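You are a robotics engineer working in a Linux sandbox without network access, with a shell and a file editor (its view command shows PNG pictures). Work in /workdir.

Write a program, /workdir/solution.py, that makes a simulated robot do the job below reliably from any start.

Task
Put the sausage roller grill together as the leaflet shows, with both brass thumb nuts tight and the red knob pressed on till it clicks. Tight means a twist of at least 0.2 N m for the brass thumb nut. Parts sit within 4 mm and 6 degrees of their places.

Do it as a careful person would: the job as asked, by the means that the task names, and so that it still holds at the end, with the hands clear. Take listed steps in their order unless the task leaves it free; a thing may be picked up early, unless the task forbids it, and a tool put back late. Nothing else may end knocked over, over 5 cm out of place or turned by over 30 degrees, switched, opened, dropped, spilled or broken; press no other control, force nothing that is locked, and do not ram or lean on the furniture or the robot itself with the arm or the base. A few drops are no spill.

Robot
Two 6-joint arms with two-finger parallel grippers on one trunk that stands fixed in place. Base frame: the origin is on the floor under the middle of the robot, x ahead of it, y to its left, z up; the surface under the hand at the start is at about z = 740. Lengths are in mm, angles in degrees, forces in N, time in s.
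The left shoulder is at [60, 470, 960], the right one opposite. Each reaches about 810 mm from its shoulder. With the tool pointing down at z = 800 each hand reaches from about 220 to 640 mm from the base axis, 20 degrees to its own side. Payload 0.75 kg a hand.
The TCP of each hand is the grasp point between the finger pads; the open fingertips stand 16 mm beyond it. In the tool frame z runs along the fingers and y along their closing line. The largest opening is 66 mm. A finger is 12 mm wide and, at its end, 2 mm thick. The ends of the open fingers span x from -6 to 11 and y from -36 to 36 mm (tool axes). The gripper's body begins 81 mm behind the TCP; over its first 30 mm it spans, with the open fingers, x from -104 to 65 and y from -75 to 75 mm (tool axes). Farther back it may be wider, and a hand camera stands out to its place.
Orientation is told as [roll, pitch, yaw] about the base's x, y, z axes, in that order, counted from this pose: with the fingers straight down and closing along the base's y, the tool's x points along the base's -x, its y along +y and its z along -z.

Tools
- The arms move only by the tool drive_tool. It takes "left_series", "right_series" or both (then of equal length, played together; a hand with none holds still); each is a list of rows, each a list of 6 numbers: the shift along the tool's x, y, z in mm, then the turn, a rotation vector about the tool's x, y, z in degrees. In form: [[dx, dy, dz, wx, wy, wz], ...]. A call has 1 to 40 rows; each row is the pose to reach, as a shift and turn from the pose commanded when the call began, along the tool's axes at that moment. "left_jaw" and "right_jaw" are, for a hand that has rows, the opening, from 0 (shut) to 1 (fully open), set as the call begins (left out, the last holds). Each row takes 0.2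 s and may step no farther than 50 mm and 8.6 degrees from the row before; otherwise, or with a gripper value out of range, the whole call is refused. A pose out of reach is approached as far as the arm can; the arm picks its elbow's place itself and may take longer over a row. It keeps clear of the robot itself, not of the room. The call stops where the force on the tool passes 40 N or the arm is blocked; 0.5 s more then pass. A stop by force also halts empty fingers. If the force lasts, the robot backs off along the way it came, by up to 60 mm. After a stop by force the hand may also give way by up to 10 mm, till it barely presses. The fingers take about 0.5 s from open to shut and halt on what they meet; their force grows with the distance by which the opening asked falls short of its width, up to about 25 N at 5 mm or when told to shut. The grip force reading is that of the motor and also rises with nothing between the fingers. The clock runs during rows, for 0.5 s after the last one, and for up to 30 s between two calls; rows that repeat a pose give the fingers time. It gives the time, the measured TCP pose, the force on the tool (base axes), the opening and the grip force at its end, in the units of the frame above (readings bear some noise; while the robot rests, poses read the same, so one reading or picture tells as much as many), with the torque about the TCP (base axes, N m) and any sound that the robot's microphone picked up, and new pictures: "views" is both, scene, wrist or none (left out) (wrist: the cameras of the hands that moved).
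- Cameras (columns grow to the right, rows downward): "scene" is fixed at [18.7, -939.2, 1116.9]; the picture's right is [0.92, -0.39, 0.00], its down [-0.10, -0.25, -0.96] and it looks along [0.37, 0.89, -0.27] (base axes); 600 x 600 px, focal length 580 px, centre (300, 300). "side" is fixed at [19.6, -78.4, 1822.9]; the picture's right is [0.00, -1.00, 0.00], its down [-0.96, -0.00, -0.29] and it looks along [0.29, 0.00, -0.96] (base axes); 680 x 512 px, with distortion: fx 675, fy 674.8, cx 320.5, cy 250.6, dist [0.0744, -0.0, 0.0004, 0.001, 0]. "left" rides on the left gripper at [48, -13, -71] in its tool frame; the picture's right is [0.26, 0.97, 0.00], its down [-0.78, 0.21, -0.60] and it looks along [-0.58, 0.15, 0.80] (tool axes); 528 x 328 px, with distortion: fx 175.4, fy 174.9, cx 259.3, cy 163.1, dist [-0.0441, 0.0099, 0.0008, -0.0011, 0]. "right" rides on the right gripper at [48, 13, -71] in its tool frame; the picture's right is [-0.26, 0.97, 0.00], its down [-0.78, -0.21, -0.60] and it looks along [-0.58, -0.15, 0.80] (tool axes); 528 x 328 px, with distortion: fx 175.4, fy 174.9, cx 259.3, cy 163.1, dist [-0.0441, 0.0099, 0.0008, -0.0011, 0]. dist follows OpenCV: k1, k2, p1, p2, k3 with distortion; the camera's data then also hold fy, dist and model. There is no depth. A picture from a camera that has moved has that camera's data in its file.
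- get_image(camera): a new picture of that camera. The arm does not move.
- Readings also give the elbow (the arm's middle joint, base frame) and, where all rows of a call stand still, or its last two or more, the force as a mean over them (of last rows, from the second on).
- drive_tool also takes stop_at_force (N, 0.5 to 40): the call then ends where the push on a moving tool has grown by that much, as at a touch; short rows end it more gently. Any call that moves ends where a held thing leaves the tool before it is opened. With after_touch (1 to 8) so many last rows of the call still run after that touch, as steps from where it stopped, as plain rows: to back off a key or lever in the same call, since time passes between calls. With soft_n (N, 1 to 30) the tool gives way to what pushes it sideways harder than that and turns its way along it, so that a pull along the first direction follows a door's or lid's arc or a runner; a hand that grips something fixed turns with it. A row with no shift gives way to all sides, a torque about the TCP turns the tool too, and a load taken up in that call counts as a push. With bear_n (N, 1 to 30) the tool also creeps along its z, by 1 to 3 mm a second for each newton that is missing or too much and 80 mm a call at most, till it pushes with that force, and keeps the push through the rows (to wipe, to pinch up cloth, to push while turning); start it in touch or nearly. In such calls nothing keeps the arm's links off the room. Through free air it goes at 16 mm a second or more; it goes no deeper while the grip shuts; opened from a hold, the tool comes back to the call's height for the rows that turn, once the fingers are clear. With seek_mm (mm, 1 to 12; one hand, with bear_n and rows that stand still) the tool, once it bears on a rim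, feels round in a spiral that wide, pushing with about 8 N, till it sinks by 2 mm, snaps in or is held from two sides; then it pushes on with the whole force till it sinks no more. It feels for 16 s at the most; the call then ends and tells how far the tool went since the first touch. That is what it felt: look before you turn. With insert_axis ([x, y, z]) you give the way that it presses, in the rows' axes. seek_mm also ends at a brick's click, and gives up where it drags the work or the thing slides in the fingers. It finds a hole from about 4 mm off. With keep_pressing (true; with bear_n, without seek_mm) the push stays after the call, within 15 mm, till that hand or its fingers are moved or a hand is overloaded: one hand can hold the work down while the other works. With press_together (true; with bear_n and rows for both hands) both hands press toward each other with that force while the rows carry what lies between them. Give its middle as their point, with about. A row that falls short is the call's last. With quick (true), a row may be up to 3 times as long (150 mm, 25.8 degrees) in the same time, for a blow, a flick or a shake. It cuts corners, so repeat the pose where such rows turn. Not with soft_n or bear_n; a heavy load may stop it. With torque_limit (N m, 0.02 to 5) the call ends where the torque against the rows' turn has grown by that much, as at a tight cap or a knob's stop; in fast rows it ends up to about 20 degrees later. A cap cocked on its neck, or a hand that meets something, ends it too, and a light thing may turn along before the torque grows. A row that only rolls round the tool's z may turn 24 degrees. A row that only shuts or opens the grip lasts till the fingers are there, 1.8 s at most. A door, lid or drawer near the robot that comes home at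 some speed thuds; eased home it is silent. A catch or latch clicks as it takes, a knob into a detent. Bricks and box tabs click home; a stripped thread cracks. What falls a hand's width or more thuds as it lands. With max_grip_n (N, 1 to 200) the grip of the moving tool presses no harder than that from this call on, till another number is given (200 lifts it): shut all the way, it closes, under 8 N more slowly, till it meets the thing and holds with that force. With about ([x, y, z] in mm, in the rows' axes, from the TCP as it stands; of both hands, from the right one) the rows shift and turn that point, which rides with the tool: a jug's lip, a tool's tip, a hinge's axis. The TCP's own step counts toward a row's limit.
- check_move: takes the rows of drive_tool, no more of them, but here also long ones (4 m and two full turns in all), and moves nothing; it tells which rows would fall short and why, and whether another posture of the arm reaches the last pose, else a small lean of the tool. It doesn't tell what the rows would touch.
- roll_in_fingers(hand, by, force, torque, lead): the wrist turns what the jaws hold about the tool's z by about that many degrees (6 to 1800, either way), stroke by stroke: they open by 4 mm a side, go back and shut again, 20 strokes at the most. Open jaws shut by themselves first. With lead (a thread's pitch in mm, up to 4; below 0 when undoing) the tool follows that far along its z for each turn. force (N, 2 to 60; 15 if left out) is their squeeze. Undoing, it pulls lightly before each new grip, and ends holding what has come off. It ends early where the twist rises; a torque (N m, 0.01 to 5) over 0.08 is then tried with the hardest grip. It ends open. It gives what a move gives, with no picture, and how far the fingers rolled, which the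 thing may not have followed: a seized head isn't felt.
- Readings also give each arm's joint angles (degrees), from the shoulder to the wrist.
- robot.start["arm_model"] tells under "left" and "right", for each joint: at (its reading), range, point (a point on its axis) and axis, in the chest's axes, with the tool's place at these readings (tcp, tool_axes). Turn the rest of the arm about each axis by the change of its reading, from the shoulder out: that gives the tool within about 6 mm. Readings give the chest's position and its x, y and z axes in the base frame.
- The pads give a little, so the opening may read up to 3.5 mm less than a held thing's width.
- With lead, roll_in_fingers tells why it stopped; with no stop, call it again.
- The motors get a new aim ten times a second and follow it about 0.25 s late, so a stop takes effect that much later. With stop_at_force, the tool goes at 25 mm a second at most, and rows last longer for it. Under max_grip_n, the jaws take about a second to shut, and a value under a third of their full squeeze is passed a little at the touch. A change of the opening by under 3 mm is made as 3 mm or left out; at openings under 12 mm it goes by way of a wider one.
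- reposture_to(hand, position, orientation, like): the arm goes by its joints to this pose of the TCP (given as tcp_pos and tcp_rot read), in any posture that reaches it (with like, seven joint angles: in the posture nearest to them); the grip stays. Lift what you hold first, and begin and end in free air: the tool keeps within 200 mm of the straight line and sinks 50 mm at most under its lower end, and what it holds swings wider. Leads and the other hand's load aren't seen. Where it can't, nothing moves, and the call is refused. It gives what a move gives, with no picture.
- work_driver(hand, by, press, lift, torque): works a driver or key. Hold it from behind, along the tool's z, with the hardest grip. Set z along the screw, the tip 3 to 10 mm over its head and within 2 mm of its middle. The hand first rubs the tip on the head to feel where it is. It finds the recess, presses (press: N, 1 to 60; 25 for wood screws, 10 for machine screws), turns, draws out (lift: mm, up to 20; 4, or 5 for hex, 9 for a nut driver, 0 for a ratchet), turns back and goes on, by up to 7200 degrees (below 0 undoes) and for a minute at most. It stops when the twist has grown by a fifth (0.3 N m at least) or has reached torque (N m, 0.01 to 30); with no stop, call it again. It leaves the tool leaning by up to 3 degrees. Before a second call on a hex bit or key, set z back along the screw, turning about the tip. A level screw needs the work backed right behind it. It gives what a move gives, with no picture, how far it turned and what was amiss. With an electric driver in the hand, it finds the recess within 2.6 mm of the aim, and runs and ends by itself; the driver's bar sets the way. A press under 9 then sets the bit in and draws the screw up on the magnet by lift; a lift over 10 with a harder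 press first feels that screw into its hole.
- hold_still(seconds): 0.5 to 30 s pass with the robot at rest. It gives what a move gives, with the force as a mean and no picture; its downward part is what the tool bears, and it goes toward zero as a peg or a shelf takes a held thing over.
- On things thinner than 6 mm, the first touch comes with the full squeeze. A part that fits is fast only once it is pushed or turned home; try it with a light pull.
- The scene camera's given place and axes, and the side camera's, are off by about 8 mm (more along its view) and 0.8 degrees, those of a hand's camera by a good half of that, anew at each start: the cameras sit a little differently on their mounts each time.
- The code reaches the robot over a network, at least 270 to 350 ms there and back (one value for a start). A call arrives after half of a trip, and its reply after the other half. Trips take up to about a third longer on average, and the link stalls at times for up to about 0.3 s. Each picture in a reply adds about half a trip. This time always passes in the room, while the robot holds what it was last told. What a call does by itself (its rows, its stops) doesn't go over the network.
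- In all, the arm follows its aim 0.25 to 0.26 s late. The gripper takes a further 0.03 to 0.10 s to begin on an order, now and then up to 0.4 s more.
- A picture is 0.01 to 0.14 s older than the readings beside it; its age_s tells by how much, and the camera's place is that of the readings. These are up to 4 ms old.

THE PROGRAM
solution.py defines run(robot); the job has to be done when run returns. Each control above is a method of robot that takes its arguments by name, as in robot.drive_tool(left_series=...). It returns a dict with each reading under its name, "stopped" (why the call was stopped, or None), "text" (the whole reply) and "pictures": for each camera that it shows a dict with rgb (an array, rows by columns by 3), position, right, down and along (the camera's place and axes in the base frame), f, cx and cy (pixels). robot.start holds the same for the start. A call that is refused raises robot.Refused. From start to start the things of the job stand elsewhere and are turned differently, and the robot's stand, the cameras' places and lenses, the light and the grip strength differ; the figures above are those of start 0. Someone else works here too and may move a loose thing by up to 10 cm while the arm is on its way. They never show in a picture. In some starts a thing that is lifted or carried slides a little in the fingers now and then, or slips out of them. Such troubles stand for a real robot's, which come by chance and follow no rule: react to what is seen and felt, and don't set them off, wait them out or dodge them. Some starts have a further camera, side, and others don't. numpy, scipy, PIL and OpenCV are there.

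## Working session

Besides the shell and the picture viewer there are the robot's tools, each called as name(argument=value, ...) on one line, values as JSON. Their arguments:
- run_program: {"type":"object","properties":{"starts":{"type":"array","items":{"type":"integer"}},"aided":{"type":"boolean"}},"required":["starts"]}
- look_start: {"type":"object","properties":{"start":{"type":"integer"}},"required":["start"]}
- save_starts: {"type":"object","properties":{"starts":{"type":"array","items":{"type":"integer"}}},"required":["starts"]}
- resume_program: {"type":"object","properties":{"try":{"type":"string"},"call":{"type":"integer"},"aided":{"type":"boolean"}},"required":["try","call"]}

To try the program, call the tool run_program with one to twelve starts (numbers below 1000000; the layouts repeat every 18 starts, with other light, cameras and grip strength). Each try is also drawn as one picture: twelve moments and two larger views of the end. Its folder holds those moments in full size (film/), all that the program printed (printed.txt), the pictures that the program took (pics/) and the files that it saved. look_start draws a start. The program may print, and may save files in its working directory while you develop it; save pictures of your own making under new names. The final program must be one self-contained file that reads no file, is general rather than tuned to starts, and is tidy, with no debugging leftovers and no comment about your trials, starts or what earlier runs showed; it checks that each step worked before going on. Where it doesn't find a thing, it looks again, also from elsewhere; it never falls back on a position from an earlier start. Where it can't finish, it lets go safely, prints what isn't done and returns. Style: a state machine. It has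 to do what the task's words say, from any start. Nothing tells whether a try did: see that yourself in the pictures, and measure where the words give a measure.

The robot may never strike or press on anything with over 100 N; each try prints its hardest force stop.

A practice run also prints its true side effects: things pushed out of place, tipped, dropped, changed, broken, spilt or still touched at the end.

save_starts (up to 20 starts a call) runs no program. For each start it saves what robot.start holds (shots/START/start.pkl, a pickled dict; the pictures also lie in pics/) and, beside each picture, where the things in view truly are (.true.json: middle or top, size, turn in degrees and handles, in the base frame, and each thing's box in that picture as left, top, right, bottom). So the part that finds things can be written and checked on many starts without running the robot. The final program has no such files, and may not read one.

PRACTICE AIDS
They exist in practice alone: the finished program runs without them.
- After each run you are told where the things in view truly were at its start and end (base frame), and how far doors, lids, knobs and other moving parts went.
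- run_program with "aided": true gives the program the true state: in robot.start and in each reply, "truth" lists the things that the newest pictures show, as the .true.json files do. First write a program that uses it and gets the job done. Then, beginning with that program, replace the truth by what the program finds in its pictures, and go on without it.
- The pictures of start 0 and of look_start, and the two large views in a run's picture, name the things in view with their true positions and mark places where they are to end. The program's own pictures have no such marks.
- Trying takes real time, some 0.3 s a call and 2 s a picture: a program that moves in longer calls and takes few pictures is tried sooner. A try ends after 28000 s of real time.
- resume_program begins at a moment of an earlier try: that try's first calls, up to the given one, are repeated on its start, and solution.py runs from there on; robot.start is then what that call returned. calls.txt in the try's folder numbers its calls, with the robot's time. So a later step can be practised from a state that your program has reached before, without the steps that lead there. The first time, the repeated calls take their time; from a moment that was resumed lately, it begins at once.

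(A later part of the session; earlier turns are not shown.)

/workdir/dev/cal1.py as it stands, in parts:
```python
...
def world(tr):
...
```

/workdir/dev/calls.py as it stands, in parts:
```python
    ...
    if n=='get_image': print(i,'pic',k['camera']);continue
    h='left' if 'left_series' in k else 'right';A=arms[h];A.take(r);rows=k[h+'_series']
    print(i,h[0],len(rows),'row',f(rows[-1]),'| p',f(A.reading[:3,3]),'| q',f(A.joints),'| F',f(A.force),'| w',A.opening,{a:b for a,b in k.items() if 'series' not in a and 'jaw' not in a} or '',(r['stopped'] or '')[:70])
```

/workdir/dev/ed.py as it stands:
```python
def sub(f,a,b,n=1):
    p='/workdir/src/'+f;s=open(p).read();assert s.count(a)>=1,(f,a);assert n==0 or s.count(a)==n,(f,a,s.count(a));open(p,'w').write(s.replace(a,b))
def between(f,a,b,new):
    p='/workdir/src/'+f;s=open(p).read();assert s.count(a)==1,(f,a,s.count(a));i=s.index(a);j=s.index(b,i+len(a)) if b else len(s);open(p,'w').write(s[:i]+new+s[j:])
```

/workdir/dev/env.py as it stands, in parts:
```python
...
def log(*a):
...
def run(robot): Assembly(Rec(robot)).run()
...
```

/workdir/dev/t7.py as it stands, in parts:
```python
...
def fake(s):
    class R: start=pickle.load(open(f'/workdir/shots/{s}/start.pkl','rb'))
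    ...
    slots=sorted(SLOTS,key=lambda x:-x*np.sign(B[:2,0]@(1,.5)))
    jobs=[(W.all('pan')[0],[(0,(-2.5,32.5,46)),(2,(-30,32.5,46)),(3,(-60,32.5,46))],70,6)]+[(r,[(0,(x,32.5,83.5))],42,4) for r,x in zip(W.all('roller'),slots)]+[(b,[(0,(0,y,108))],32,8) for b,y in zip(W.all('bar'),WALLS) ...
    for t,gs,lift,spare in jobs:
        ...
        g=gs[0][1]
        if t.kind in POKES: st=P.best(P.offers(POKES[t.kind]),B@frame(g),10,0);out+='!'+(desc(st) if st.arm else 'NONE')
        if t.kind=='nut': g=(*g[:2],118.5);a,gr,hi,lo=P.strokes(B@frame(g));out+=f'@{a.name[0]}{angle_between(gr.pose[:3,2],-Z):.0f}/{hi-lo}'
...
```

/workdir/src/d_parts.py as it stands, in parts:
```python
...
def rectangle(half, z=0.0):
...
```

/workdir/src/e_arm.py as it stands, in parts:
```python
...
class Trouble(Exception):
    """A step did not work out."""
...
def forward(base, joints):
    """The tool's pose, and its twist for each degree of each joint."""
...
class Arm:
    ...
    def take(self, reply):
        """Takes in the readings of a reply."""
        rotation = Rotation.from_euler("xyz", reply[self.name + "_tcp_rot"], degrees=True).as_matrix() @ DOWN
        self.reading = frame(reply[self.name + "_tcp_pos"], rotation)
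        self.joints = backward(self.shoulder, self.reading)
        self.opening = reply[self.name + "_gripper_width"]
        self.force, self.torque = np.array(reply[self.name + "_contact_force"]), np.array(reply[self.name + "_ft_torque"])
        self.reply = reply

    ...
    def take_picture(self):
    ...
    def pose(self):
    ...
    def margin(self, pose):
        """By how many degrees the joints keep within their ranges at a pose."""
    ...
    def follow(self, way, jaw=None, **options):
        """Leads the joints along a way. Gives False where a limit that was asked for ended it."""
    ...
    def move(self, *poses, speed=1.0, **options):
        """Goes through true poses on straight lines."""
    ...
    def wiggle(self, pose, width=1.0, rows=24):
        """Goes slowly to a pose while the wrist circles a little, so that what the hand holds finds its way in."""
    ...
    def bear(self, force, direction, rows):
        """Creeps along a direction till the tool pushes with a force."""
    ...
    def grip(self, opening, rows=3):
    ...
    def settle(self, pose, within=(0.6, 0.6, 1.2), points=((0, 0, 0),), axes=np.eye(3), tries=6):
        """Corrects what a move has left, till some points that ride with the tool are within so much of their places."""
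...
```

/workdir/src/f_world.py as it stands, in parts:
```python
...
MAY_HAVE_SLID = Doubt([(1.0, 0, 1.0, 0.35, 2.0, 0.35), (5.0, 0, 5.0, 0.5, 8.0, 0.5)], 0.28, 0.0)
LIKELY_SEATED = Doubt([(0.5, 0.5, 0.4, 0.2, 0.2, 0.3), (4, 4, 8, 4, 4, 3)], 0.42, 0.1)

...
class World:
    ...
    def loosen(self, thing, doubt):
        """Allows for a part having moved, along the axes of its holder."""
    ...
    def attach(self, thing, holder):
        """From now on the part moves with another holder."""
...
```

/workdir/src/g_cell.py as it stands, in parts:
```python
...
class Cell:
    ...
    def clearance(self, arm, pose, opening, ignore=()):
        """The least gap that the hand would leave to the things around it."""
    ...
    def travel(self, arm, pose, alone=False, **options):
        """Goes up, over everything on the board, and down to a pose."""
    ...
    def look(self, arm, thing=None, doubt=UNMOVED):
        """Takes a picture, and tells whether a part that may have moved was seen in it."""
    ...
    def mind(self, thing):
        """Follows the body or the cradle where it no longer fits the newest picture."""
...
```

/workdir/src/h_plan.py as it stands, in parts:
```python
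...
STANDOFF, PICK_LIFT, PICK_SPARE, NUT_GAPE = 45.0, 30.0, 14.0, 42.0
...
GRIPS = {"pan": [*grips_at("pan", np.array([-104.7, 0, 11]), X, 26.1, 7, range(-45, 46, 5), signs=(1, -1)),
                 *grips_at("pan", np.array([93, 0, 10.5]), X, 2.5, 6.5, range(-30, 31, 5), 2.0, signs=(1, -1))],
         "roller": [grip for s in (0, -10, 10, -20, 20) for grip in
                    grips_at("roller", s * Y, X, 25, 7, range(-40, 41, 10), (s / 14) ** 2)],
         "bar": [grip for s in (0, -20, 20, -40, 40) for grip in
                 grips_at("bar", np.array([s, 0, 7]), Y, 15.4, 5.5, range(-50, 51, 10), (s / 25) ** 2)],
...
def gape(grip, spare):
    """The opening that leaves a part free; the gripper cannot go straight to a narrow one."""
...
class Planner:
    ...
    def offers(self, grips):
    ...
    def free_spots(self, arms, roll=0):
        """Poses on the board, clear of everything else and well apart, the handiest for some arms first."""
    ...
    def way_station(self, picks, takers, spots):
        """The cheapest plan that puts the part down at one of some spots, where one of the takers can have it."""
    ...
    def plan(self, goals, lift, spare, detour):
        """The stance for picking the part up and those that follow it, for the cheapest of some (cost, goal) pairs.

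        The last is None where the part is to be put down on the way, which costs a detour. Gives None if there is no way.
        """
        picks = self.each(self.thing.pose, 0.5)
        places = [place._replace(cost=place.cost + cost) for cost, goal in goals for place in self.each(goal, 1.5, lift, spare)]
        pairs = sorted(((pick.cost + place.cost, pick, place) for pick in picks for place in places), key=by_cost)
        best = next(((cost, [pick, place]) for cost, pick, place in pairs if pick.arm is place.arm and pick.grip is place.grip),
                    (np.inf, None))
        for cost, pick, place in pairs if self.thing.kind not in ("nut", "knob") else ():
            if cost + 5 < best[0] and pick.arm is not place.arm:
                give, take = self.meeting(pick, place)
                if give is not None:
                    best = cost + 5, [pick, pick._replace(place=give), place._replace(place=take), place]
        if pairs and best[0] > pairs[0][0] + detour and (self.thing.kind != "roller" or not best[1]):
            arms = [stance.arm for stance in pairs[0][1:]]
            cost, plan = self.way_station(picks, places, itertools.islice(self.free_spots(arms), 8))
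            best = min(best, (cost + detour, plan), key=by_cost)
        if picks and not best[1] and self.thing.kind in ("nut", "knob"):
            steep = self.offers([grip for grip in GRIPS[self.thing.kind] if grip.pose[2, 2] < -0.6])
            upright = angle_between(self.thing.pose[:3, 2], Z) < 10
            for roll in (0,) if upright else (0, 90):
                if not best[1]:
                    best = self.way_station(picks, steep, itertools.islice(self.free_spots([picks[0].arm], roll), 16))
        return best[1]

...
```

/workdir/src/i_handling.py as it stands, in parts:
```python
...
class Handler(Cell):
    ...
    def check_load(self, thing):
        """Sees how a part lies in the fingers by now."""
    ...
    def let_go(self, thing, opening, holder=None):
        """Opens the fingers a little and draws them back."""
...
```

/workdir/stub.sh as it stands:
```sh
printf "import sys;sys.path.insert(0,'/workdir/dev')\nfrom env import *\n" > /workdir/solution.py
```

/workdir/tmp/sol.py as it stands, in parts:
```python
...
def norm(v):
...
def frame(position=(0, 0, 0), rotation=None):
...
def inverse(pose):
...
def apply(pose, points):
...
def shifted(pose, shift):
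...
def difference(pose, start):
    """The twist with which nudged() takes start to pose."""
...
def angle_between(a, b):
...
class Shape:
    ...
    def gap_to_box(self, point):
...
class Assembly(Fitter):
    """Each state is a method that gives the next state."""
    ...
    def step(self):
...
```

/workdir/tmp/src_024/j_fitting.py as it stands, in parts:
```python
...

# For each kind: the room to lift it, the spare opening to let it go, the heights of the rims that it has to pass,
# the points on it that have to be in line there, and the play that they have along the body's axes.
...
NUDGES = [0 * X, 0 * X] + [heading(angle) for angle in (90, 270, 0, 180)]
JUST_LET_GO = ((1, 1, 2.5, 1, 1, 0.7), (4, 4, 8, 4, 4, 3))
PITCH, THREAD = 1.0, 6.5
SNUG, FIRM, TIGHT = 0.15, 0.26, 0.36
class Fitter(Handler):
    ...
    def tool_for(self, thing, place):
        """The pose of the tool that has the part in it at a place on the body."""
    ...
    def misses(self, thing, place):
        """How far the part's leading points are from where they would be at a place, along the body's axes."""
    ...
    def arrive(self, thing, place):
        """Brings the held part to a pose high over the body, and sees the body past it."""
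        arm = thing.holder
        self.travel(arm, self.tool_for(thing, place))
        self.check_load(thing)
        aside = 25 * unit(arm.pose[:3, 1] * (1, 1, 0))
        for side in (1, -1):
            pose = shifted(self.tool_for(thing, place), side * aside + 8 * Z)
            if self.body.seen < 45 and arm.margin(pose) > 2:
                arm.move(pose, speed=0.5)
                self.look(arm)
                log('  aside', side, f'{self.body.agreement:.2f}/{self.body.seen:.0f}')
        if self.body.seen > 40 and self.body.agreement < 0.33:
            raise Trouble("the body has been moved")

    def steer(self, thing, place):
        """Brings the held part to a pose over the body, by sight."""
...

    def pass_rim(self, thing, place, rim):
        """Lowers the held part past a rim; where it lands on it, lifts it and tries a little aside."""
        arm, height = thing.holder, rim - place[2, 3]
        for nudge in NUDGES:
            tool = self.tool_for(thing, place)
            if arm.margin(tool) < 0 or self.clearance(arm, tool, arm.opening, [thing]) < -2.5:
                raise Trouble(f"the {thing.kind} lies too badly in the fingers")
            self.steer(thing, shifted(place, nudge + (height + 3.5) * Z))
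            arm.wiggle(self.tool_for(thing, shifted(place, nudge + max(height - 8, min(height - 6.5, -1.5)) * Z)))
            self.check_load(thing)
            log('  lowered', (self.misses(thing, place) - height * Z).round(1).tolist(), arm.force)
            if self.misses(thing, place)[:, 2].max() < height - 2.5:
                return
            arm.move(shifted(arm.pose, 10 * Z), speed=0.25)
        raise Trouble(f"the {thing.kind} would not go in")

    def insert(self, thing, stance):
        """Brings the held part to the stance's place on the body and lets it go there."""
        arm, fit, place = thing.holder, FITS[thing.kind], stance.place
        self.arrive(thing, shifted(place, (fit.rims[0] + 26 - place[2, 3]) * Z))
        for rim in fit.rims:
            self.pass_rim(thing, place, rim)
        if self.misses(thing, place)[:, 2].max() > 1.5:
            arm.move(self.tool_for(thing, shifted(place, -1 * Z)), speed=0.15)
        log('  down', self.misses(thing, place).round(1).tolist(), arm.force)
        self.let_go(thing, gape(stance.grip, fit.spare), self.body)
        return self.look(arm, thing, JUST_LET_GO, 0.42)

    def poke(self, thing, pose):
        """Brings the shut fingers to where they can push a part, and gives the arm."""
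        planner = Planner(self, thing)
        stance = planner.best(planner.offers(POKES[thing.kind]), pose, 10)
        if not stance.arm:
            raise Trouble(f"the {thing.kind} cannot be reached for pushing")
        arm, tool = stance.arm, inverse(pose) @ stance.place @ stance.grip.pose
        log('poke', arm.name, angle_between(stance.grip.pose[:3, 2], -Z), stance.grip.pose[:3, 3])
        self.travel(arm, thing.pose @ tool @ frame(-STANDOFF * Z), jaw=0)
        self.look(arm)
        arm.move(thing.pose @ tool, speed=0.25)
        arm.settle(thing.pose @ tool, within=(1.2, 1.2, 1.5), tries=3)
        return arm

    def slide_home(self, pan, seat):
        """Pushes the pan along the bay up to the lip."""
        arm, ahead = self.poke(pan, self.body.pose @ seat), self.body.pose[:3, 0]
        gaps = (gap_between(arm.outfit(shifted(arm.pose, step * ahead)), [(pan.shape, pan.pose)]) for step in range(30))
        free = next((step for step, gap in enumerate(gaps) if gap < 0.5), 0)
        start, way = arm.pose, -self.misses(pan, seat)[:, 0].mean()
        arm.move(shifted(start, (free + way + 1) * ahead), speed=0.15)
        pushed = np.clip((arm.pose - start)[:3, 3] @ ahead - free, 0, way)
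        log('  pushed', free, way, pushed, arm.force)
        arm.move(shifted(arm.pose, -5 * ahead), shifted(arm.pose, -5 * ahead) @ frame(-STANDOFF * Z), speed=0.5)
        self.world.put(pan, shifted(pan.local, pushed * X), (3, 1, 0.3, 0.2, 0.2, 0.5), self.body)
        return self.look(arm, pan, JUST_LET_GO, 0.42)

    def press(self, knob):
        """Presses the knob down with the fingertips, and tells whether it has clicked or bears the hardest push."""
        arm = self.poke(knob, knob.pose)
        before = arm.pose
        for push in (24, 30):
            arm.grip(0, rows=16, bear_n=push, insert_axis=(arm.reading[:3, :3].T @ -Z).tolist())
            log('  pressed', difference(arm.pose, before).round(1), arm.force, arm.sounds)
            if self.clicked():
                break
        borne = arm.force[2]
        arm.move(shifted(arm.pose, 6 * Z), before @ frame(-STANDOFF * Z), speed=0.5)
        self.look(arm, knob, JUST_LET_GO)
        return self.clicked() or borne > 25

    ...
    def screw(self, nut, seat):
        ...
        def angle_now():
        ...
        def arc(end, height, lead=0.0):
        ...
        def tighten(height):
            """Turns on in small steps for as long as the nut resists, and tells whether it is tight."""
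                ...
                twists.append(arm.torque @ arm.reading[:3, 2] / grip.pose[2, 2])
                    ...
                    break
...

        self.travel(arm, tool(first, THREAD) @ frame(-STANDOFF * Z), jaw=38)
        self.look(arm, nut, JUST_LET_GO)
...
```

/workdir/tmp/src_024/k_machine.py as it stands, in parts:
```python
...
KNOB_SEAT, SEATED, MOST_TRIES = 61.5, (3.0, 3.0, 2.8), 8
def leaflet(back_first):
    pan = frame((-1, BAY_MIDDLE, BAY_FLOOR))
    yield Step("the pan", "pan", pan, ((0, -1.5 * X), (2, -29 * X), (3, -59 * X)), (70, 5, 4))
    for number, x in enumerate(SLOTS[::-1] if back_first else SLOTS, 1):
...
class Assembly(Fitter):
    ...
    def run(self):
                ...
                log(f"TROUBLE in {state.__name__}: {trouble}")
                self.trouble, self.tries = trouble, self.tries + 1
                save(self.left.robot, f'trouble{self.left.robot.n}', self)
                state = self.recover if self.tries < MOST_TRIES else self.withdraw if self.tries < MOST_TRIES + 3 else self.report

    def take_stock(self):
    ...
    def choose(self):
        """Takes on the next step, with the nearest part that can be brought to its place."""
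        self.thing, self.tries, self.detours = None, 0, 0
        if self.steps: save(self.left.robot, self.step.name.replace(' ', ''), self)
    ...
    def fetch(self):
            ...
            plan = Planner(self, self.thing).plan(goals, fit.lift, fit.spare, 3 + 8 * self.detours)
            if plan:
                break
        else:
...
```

```bash
cd /workdir; python - <<'EOF'
import sys;sys.path.insert(0,'/workdir/dev')
from ed import *
f='h_plan.py'
between(f,'''        if picks and not best[1] and self.thing.kind in''','''        return best[1]''','''        if picks and self.thing.kind in ("nut", "knob") and angle_between(self.thing.pose[:3, 2], Z) > 10:
            steep = self.offers([grip for grip in GRIPS[self.thing.kind] if grip.pose[2, 2] < -0.6])
            for roll in (0, 90):
                if not best[1]:
                    best = self.way_station(picks, steep, itertools.islice(self.free_spots([picks[0].arm], roll), 16))
''')
f='j_fitting.py'
between(f,'# For each kind: the room','NUDGES','''# For each kind: the room to lift it, the spare opening to let it go, the heights of the rims that it has to pass, the points
# on it that have to be in line there, their play along the body's axes, and how loosely the part lies once it is let go.
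Fit = collections.namedtuple("Fit", "lift spare rims points play loose")
FITS = {"pan": Fit(70, 6, (WALL_TOP, LIP_TOP), rectangle((94, 77)), (1.6, 1.0, 3.0), (2, 1, 0, 0, 0, 0.4)),
        "roller": Fit(42, 4, (WALL_TOP + 10.5,), (-78 * Y, 78 * Y), (1.8, 0.7, 3.0), (0.5, 0.5, 0, 0, 0, 0)),
        "bar": Fit(32, 8, (STUD_TOP, PIN_TOP), (-STUD_X * X, STUD_X * X), (0.8, 0.8, 3.0), (0.3, 0.3, 0, 0, 0, 0)),
        "nut": Fit(14, 8, (STUD_TOP,), (0 * X,), (0.6, 0.6, 2.2), (0, 0, 1.5, 1, 1, 0)),
        "knob": Fit(18, 7, (SPINDLE[2],), (0 * X,), (0.6, 0.6, 2.2), (0, 0, 2.5, 1, 1, 0))}
''')
sub(f,"JUST_LET_GO = ((1, 1, 2.5, 1, 1, 0.7), (4, 4, 8, 4, 4, 3))\n","")
sub(f,'''        self.check_load(thing)
        aside = 25''','''        self.check_load(thing)
        self.mind(self.body)
        aside = 25''')
sub(f,'''            if self.body.seen < 45 and arm.margin(pose) > 2:
                arm.move(pose, speed=0.5)
                self.look(arm)
''','''            if self.body.seen < 45 and arm.margin(pose) > 12:
                arm.move(pose, speed=0.5)
                self.look(arm)
                self.mind(self.body)
''')
sub(f,'''        if self.body.seen > 40 and self.body.agreement < 0.33:
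            raise Trouble("the body has been moved")
''','')
sub(f,'''            self.check_load(thing)
            log('  steer\'''','''            self.check_load(thing)
            self.mind(self.body)
            log('  steer\'''')
between(f,'    def pass_rim(','    def poke(','''    def pass_rim(self, thing, place, rim):
        """Lowers the held part past a rim. Where it lands on it, feels around for the way in, then tries a little aside."""
        arm, height = thing.holder, rim - place[2, 3]
        for nudge in NUDGES:
            tool = self.tool_for(thing, place)
            if arm.margin(tool) < 0 or self.clearance(arm, tool, arm.opening, [thing]) < -2.5:
                raise Trouble(f"the {thing.kind} lies too badly in the fingers")
            self.steer(thing, shifted(place, nudge + (height + 3.5) * Z))
            below = self.tool_for(thing, shifted(place, nudge + max(height - 8, min(height - 6.5, -1.5)) * Z))
            for width, deeper in ((1, 0), (2, 4)):
                arm.wiggle(shifted(below, -deeper * Z), width)
                self.check_load(thing)
                log('  lowered', (self.misses(thing, place) - height * Z).round(1).tolist(), arm.force)
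                if self.misses(thing, place)[:, 2].max() < height - 2.5:
                    return
            arm.move(shifted(arm.pose, (height + 6 - self.misses(thing, place)[:, 2].min()) * Z), speed=0.25)
        raise Trouble(f"the {thing.kind} would not go in")

    def insert(self, thing, stance):
        """Brings the held part to the stance's place on the body and lets it go there."""
        arm, fit, place = thing.holder, FITS[thing.kind], stance.place
        self.attempt = arm, self.body.pose @ place @ stance.grip.pose
        self.arrive(thing, shifted(place, (fit.rims[0] + 26 - place[2, 3]) * Z))
        for rim in fit.rims:
            if rim != LIP_TOP or place[0, 3] > -8:
                self.pass_rim(thing, place, rim)
        while (height := self.misses(thing, place)[:, 2].max()) > 1.5:
            arm.wiggle(self.tool_for(thing, shifted(place, max(height - 16, -1) * Z)), 0.5, rows=8)
            log('  down', self.misses(thing, place).round(1).tolist(), arm.force)
            if self.misses(thing, place)[:, 2].max() > height - 1.5:
                break
        self.let_go(thing, gape(stance.grip, fit.spare), self.body)
        self.world.put(thing, place, fit.loose, self.body)
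        return self.look(arm, thing, LIKELY_SEATED)

''')
between(f,'''        start, way = arm.pose, -self.misses''','    def press(','''        start, way = arm.pose, -self.misses(pan, seat)[:, 0].mean()
        arm.move(shifted(start, (free + way - 1) * ahead), speed=0.15)
        log('  pushed', free, way, (arm.pose - start)[:3, 3] @ ahead, arm.force)
        arm.bear(4, ahead, rows=8)
        pushed = np.clip((arm.pose - start)[:3, 3] @ ahead - free, 0, way)
        log('  pushed', free, way, (arm.pose - start)[:3, 3] @ ahead, arm.force)
        arm.move(shifted(arm.pose, -7 * ahead), shifted(arm.pose, -7 * ahead) @ frame(-STANDOFF * Z), speed=0.5)
        self.world.put(pan, shifted(pan.local, pushed * X), FITS["pan"].loose, self.body)
        self.look(arm, pan, LIKELY_SEATED)

''')
sub(f,"arm.grip(0, rows=16, bear_n=push, insert_axis=(arm.reading[:3, :3].T @ -Z).tolist())","arm.bear(push, -Z, rows=16)")
sub(f,'''        self.look(arm, knob, JUST_LET_GO)
''','''        self.world.loosen(knob, FITS["knob"].loose)
        self.look(arm, knob, LIKELY_SEATED)
''')
between(f,'''        self.travel(arm, tool(first, THREAD)''',None,'''        self.attempt = arm, tool(first, THREAD)
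        self.travel(arm, tool(first, THREAD) @ frame(-STANDOFF * Z), jaw=NUT_GAPE)
        self.look(arm, nut, LIKELY_SEATED)
        self.mind(self.body)
        arm.move(tool(first, self.misses(nut, seat)[0, 2]), speed=0.25)
        turned, tight = 0, False
        while not tight and turned < 360 * (THREAD / PITCH + 3):
            if not self.look(arm, nut, ON_ITS_STUD):
                raise Trouble("the nut is no longer between the fingers")
            height = float(np.clip(self.misses(nut, seat)[0, 2], 0, THREAD + 2))
            arm.settle(tool(first, height), within=(0.9, 0.9, 1.5), tries=3)
            log('  at', difference(arm.pose, tool(first, height)).round(1))
            if norm((arm.pose - tool(first, height))[:3, 3]) > 3.5:
                raise Trouble("the fingers did not get to the nut")
            arm.grip(0, rows=4)
            if abs(arm.opening - grip.width) > 3:
                raise Trouble("the grip on the nut missed")
            for _ in range(6):
                free = arm.follow(arc(last, height, PITCH), torque_limit=SNUG)
                log(f'  stroke h {height:.1f} {nut.agreement:.2f} w {arm.opening} to {angle_now():.0f}', difference(arm.pose, tool(angle_now(), height))[:3].round(1), arm.force, arm.torque, round(arm.torque @ arm.reading[:3, 2] / grip.pose[2, 2], 2))
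                tight = not free and tighten(height)
                if free or tight or angle_now() < last + 12:
                    break
            turned += first - last
            height = max(0, height - PITCH * (first - angle_now()) / 360)
            self.world.put(nut, shifted(seat, height * Z), (0.3, 0.3, 0.5, 0.5, 0.5, 0.1), self.body)
            arm.grip(NUT_GAPE)
            if not tight:
                arm.follow(arc(first, height))
        arm.move(arm.pose @ frame(-STANDOFF * Z), speed=0.5)
        self.look(arm, nut, LIKELY_SEATED)
        return tight
''')
sub(f,"PITCH, THREAD = ","ON_ITS_STUD = Doubt([(0.1, 0.1, 0.8, 0.2, 0.2, 0)], 0.3, 0.0)\nPITCH, THREAD = ")
f='k_machine.py'
sub(f,"JUST_LET_GO","LIKELY_SEATED",0)
sub(f,"((0, -1.5 * X), (2, -29 * X), (3, -59 * X))","((0, -1.5 * X), (1.5, -10 * X), (2.5, -42 * X))")
sub(f,'''                self.trouble, self.tries = trouble, self.tries + 1
''','''                self.trouble, self.tries = trouble, self.tries + 1
                self.failures += [self.attempt] if self.attempt else []
                self.attempt = None
''')
sub(f,"self.thing, self.tries, self.detours = None, 0, 0","self.thing, self.attempt, self.failures, self.tries, self.detours = None, None, [], 0, 0")
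sub(f,'''            if plan:
                break''','''            if plan and (plan[-1] or self.detours < MOST_TRIES):
                break''')
EOF
sed -i 's/(2,(-30,32.5,46)),(3,(-60,32.5,46))/(1.5,(-11,32.5,46)),(2.5,(-43,32.5,46))/; s/P.best(P.offers(POKES\[t.kind\]),B@frame(g),10,0)/P.best(P.offers(POKES[t.kind]),B@frame(g),10)/; s/except Trouble: out+=.NONE./except (Trouble,TypeError): out+="NONE"/' dev/t7.py
export OMP_NUM_THREADS=1 OPENBLAS_NUM_THREADS=1; cd dev; (python t7.py 0 1 2 3 4 5 6 7 8 > ../tmp/o1.txt 2>&1 &) ; python t7.py 9 10 11 12 13 14 15 16 17 > ../tmp/o2.txt 2>&1; sleep 20; cat ../tmp/o1.txt ../tmp/o2.txt
```

```text
0: pa:r0>r0-43w2c2!l12 ro:l20>l22 ro:l20>l62>r31>r14 ro:l20>l48>r46>r14 ro:l20>l62>r31>r14 ro:l20>l62>r31>r14 ba:r0>r0 ba:r20>r20 nu:r15>r15@l0/330.0 nu:r35>r35@r50/90.0 kn:r0>r0+63w35c0!r0 46
1: pa:r10>r10-2w26c0!r6 ro:l10>l31>r62>r36 ro:l20>l44 ro:l20>l36 ro:l20>l28 ro:l28>l28 ba:r20>r20 ba:r20>r20>l30>l30 nu:r0>r0@r0/330.0 nu:r30>r30@l0/324.0 kn:r0>r0+63w35c0!r0 36
2: pa:r0>r0-2w26c0!r0 ro:r41>r31 ro:l20>l62>r31>r14 ro:l20>l36 ro:l30>l36 ro:l22>l28 ba:r0>r0 ba:r20>r20 nu:r26>r30@r0/330.0 nu:r10>r10@l5/108.0 kn:r0>r0+63w35c0!r0 44
3: pa:r0>r0-3w26c0!r0 ro:l20>l36 ro:l20>l36 ro:l20>l28 ro:l10>l22 ro:l14>l22 ba:r0>r0 ba:r10>r10>.l20>l20 nu:l15>l0>.l50>l40@r0/330.0 nu:r20>r20@l0/330.0 kn:r0>r0+63w35c0!r0 48
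4: pa:r0>r0-2w26c0!r0 ro:r41>r30 ro:l20>l62>r31>r14 ro:l20>l36 ro:l20>l28 ro:l22>l28 ba:r0>r0 ba:r30>r30 nu:r0>r0@r0/330.0 nu:r10>r10@l0/330.0 kn:r0>r0+63w35c0!r0 40
5: pa:r0>r0-2w26c0!r0 ro:l22>l28 ro:l10>l31 ro:l10>l22 ro:l10>l14 ro:l10>l14 ba:r0>r0 ba:r20>r20>l40>l40 nu:r0>r0@r0/330.0 nu:r15>r15@l0/330.0 kn:r0>r0+63w35c0!r0 44
6: pa:r0>r0-2w26c0!r0 ro:l20>l44 ro:l20>l36 ro:l20>l28 ro:l10>l31 ro:l14>l22 ba:r0>r0 ba:r20>r20>l40>l40 nu:r5>r5@r0/324.0 nu:r20>r20@l0/324.0 kn:r0>r0+63w35c0!r0 39
7: pa:r10>r10-2w26c0!r6 ro:l10>l31>r62>r36 ro:l20>l44 ro:l20>l36 ro:l20>l28 ro:l28>l28 ba:r20>r20 ba:r10>r10>.l30>l30 nu:r45>r45>.r0>r0@r0/330.0 nu:r25>r25@l0/324.0 kn:r0>r0+63w35c0!r0 41
8: pa:r0>r0-2w26c0!r0 ro:r41>r31 ro:l30>l41 ro:l20>l36 ro:l20>l28 ro:l22>l28 ba:r0>r0 ba:r0>r0>.r30>r30 nu:r0>r0@r0/330.0 nu:r15>r15@l0/324.0 kn:r0>r0+63w35c0!r0 44
9: pa:r15>r15-43w26c0!l6 ro:l20>l36 ro:l20>l36 ro:l10>l31 ro:l10>l22 ro:l14>l14 ba:r20>r20 ba:r20>r20>l30>l30 nu:r5>r5@r0/324.0 nu:r15>r15>.l5>l5@l0/330.0 kn:r5>r5+63w35c0!r6 36
10: pa:r0>r0>.r5>r5-43w2c2!r0 ro:r41>r31 ro:l20>l62>r31>r14 ro:l20>l62>r31>r14 ro:l14>l61>r60>r10 ro:l28>l48>r46>r14 ba:r0>r0>.r40>r40 ba:r0>r0 nu:r45>r45@r50/54.0 nu:r15>r15@r20/108.0 kn:r0>r0>.l45>l45+63w35c0!l42 44
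11: pa:r0>r0-2w26c0!r0 ro:l0>l10 ro:l10>l61>r60>r10 ro:l0>l60>r70>r10 ro:l0>l60>r70>r10 ro:l20>l48>r46>r14 ba:r20>r20>l30>l30 ba:r0>r0 nu:r15>r15@r15/108.0 nu:r0>r0@r0/330.0 kn:r15>r15+69w35c2!r24 39
12: pa:r0>r0-3w26c0!r0 ro:l22>l28 ro:l10>l22 ro:l10>l22 ro:l10>l14 ro:l10>l14 ba:r0>r0 ba:r30>r30 nu:r0>r0@r0/330.0 nu:r15>r15@l0/330.0 kn:r0>r0+63w35c0!r0 43
13: pa:r0>r0-3w26c0!r0 ro:r41>r30 ro:l20>l36 ro:l20>l28 ro:l20>l28 ro:l14>l22 ba:r0>r0 ba:r0>r0>.r30>r30 nu:r0>r0@r0/324.0 nu:r15>r15@l0/324.0 kn:r0>r0+63w35c0!r0 40
14: pa:r0>r0-2w26c0!r0 ro:l10>l22 ro:l10>l61>r60>r10 ro:l0>l60>r70>r10 ro:l20>l48>r46>r14 ro:l22>l48>r46>r14 ba:r30>r30 ba:r0>r0 nu:r10>r10@r10/108.0 nu:r0>r0@r0/324.0 kn:r15>r15+69w35c2!r24 34
15: pa:r0>r0-2w26c0!r0 ro:r41>r31 ro:l20>l62>r31>r14 ro:l20>l36 ro:l30>l36 ro:l22>l28 ba:r0>r0 ba:r20>r20 nu:r0>r0@r0/330.0 nu:r10>r10@l5/108.0 kn:r0>r0+63w35c0!r0 38
16: pa:r0>r0-2w26c0!r0 ro:r36>r28 ro:r44>r22 ro:l20>l62>r31>r14 ro:l22>l48>r46>r14 ro:l28>l48>r46>r14 ba:r0>r0 ba:r0>r0>.r30>r30 nu:r39>r20@r0/330.0 nu:r15>r15@r15/108.0 kn:r0>r0+63w35c0!r0 33
17: pa:r25>r25-43w26c0!l0 ro:l10>l14 ro:l0>l10 ro:l0>l10 ro:l0>l10 ro:l0>l10 ba:r30>r30 ba:r0>r0>.l20>l20 nu:l10>l10@l0/330.0 nu:r0>r0>.l10>l10@l0/324.0 kn:r5>r5+63w35c0!r6 61
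```

```bash
cd /workdir; cat > dev/smoke.py <<'EOF'
# exercises the code paths with a perfect kinematic robot whose pictures always "fit" (no vision)
from t7 import *
import env
env.save=lambda *a:None
quiet='-v' not in sys.argv
if quiet: env.log=lambda *a:None
class Sim:
    Refused=type('Refused',(Exception,),{})
    def __init__(s,start): s.start=start;s.r=dict(start);s.r['text']='';s.r['stopped']=None;s.n=0;s.turns=0
    def get_image(s,camera): s.n+=1;return s.start|{'text':''}
    def drive_tool(s,**k):
        s.n+=1;h='left' if 'left_series' in k else 'right';arm=getattr(s.A,h);r=dict(s.r);r['stopped']=None
        rows=k[h+'_series'];assert 0<len(rows)<=40
        T=forward(arm.shoulder,arm.aim-lag(arm.goal,arm.lean))[0]
        r[h+'_tcp_pos']=T[:3,3];r[h+'_tcp_rot']=Rotation.from_matrix(T[:3,:3]@DOWN.T).as_euler('xyz',degrees=True)
        if h+'_jaw' in k:
            w=k[h+'_jaw']*66;t=s.A.thing
            if w==0 and t and t.shape.gap_to_box(apply(inverse(t.pose)@arm.pose,12*Z))<6 and arm.opening>5:
                w={'pan':26 if arm.opening>20 else 2.5,'roller':24,'bar':15,'nut':25,'knob':34}[t.kind]
            r[h+'_gripper_width']=w
        r[h+'_ft_torque']=[0,0,0];r['text']='heard: snap' if k.get('bear_n',0)>20 else ''
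        if 'torque_limit' in k:
            s.turns+=1
            if s.turns%8==0: r['stopped']='torque'
        elif s.turns and s.turns%8==0: r[h+'_ft_torque']=[0,0,.5]
        if s.turns and s.turns%8==0 and 'torque_limit' in k: s.A.world.put(s.A.thing,s.A.step.seat,np.ones(6),s.A.body)
        s.r=r;return r
for n in [int(a) for a in sys.argv[1:] if a!='-v']:
    C=fake(n);R=Sim(C.left.robot.start);A=Assembly(R);R.A=A
    for a,b in zip(A.world.things,C.world.things): A.world.put(a,b.pose,np.ones(6))
    for a in A.world.all('roller'): A.world.attach(a,A.cradle)
    A.survey=lambda:None
    def look(arm,thing=None,doubt=None): A.looker=arm;arm.take_picture();return True
    A.look=look;t0=time.time();A.run();print(n,'calls',R.n,round(time.time()-t0))
EOF
export OMP_NUM_THREADS=1 OPENBLAS_NUM_THREADS=1; cd dev; python smoke.py 10 2>&1 | tail -20 | paste -s -d' ' | cut -c1-1500
```

```text
Done: the pan Done: roller 1 Done: roller 2 Done: roller 3 Done: roller 4 Done: roller 5 Done: bar 1 Done: bar 2 Trouble in fasten: nut 1 did not get tight Trouble in fasten: nut 1 did not get tight Trouble in fasten: nut 1 did not get tight Trouble in fasten: nut 1 did not get tight Trouble in fasten: nut 1 did not get tight Trouble in fasten: nut 1 did not get tight Trouble in fasten: nut 1 did not get tight Trouble in fasten: nut 1 did not get tight Not done: nut 1, nut 2, the knob 10 calls 2990 61
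```

```bash
cd /workdir; sh stub.sh; cp -r src tmp/src_026
```

```text
(no output)
```

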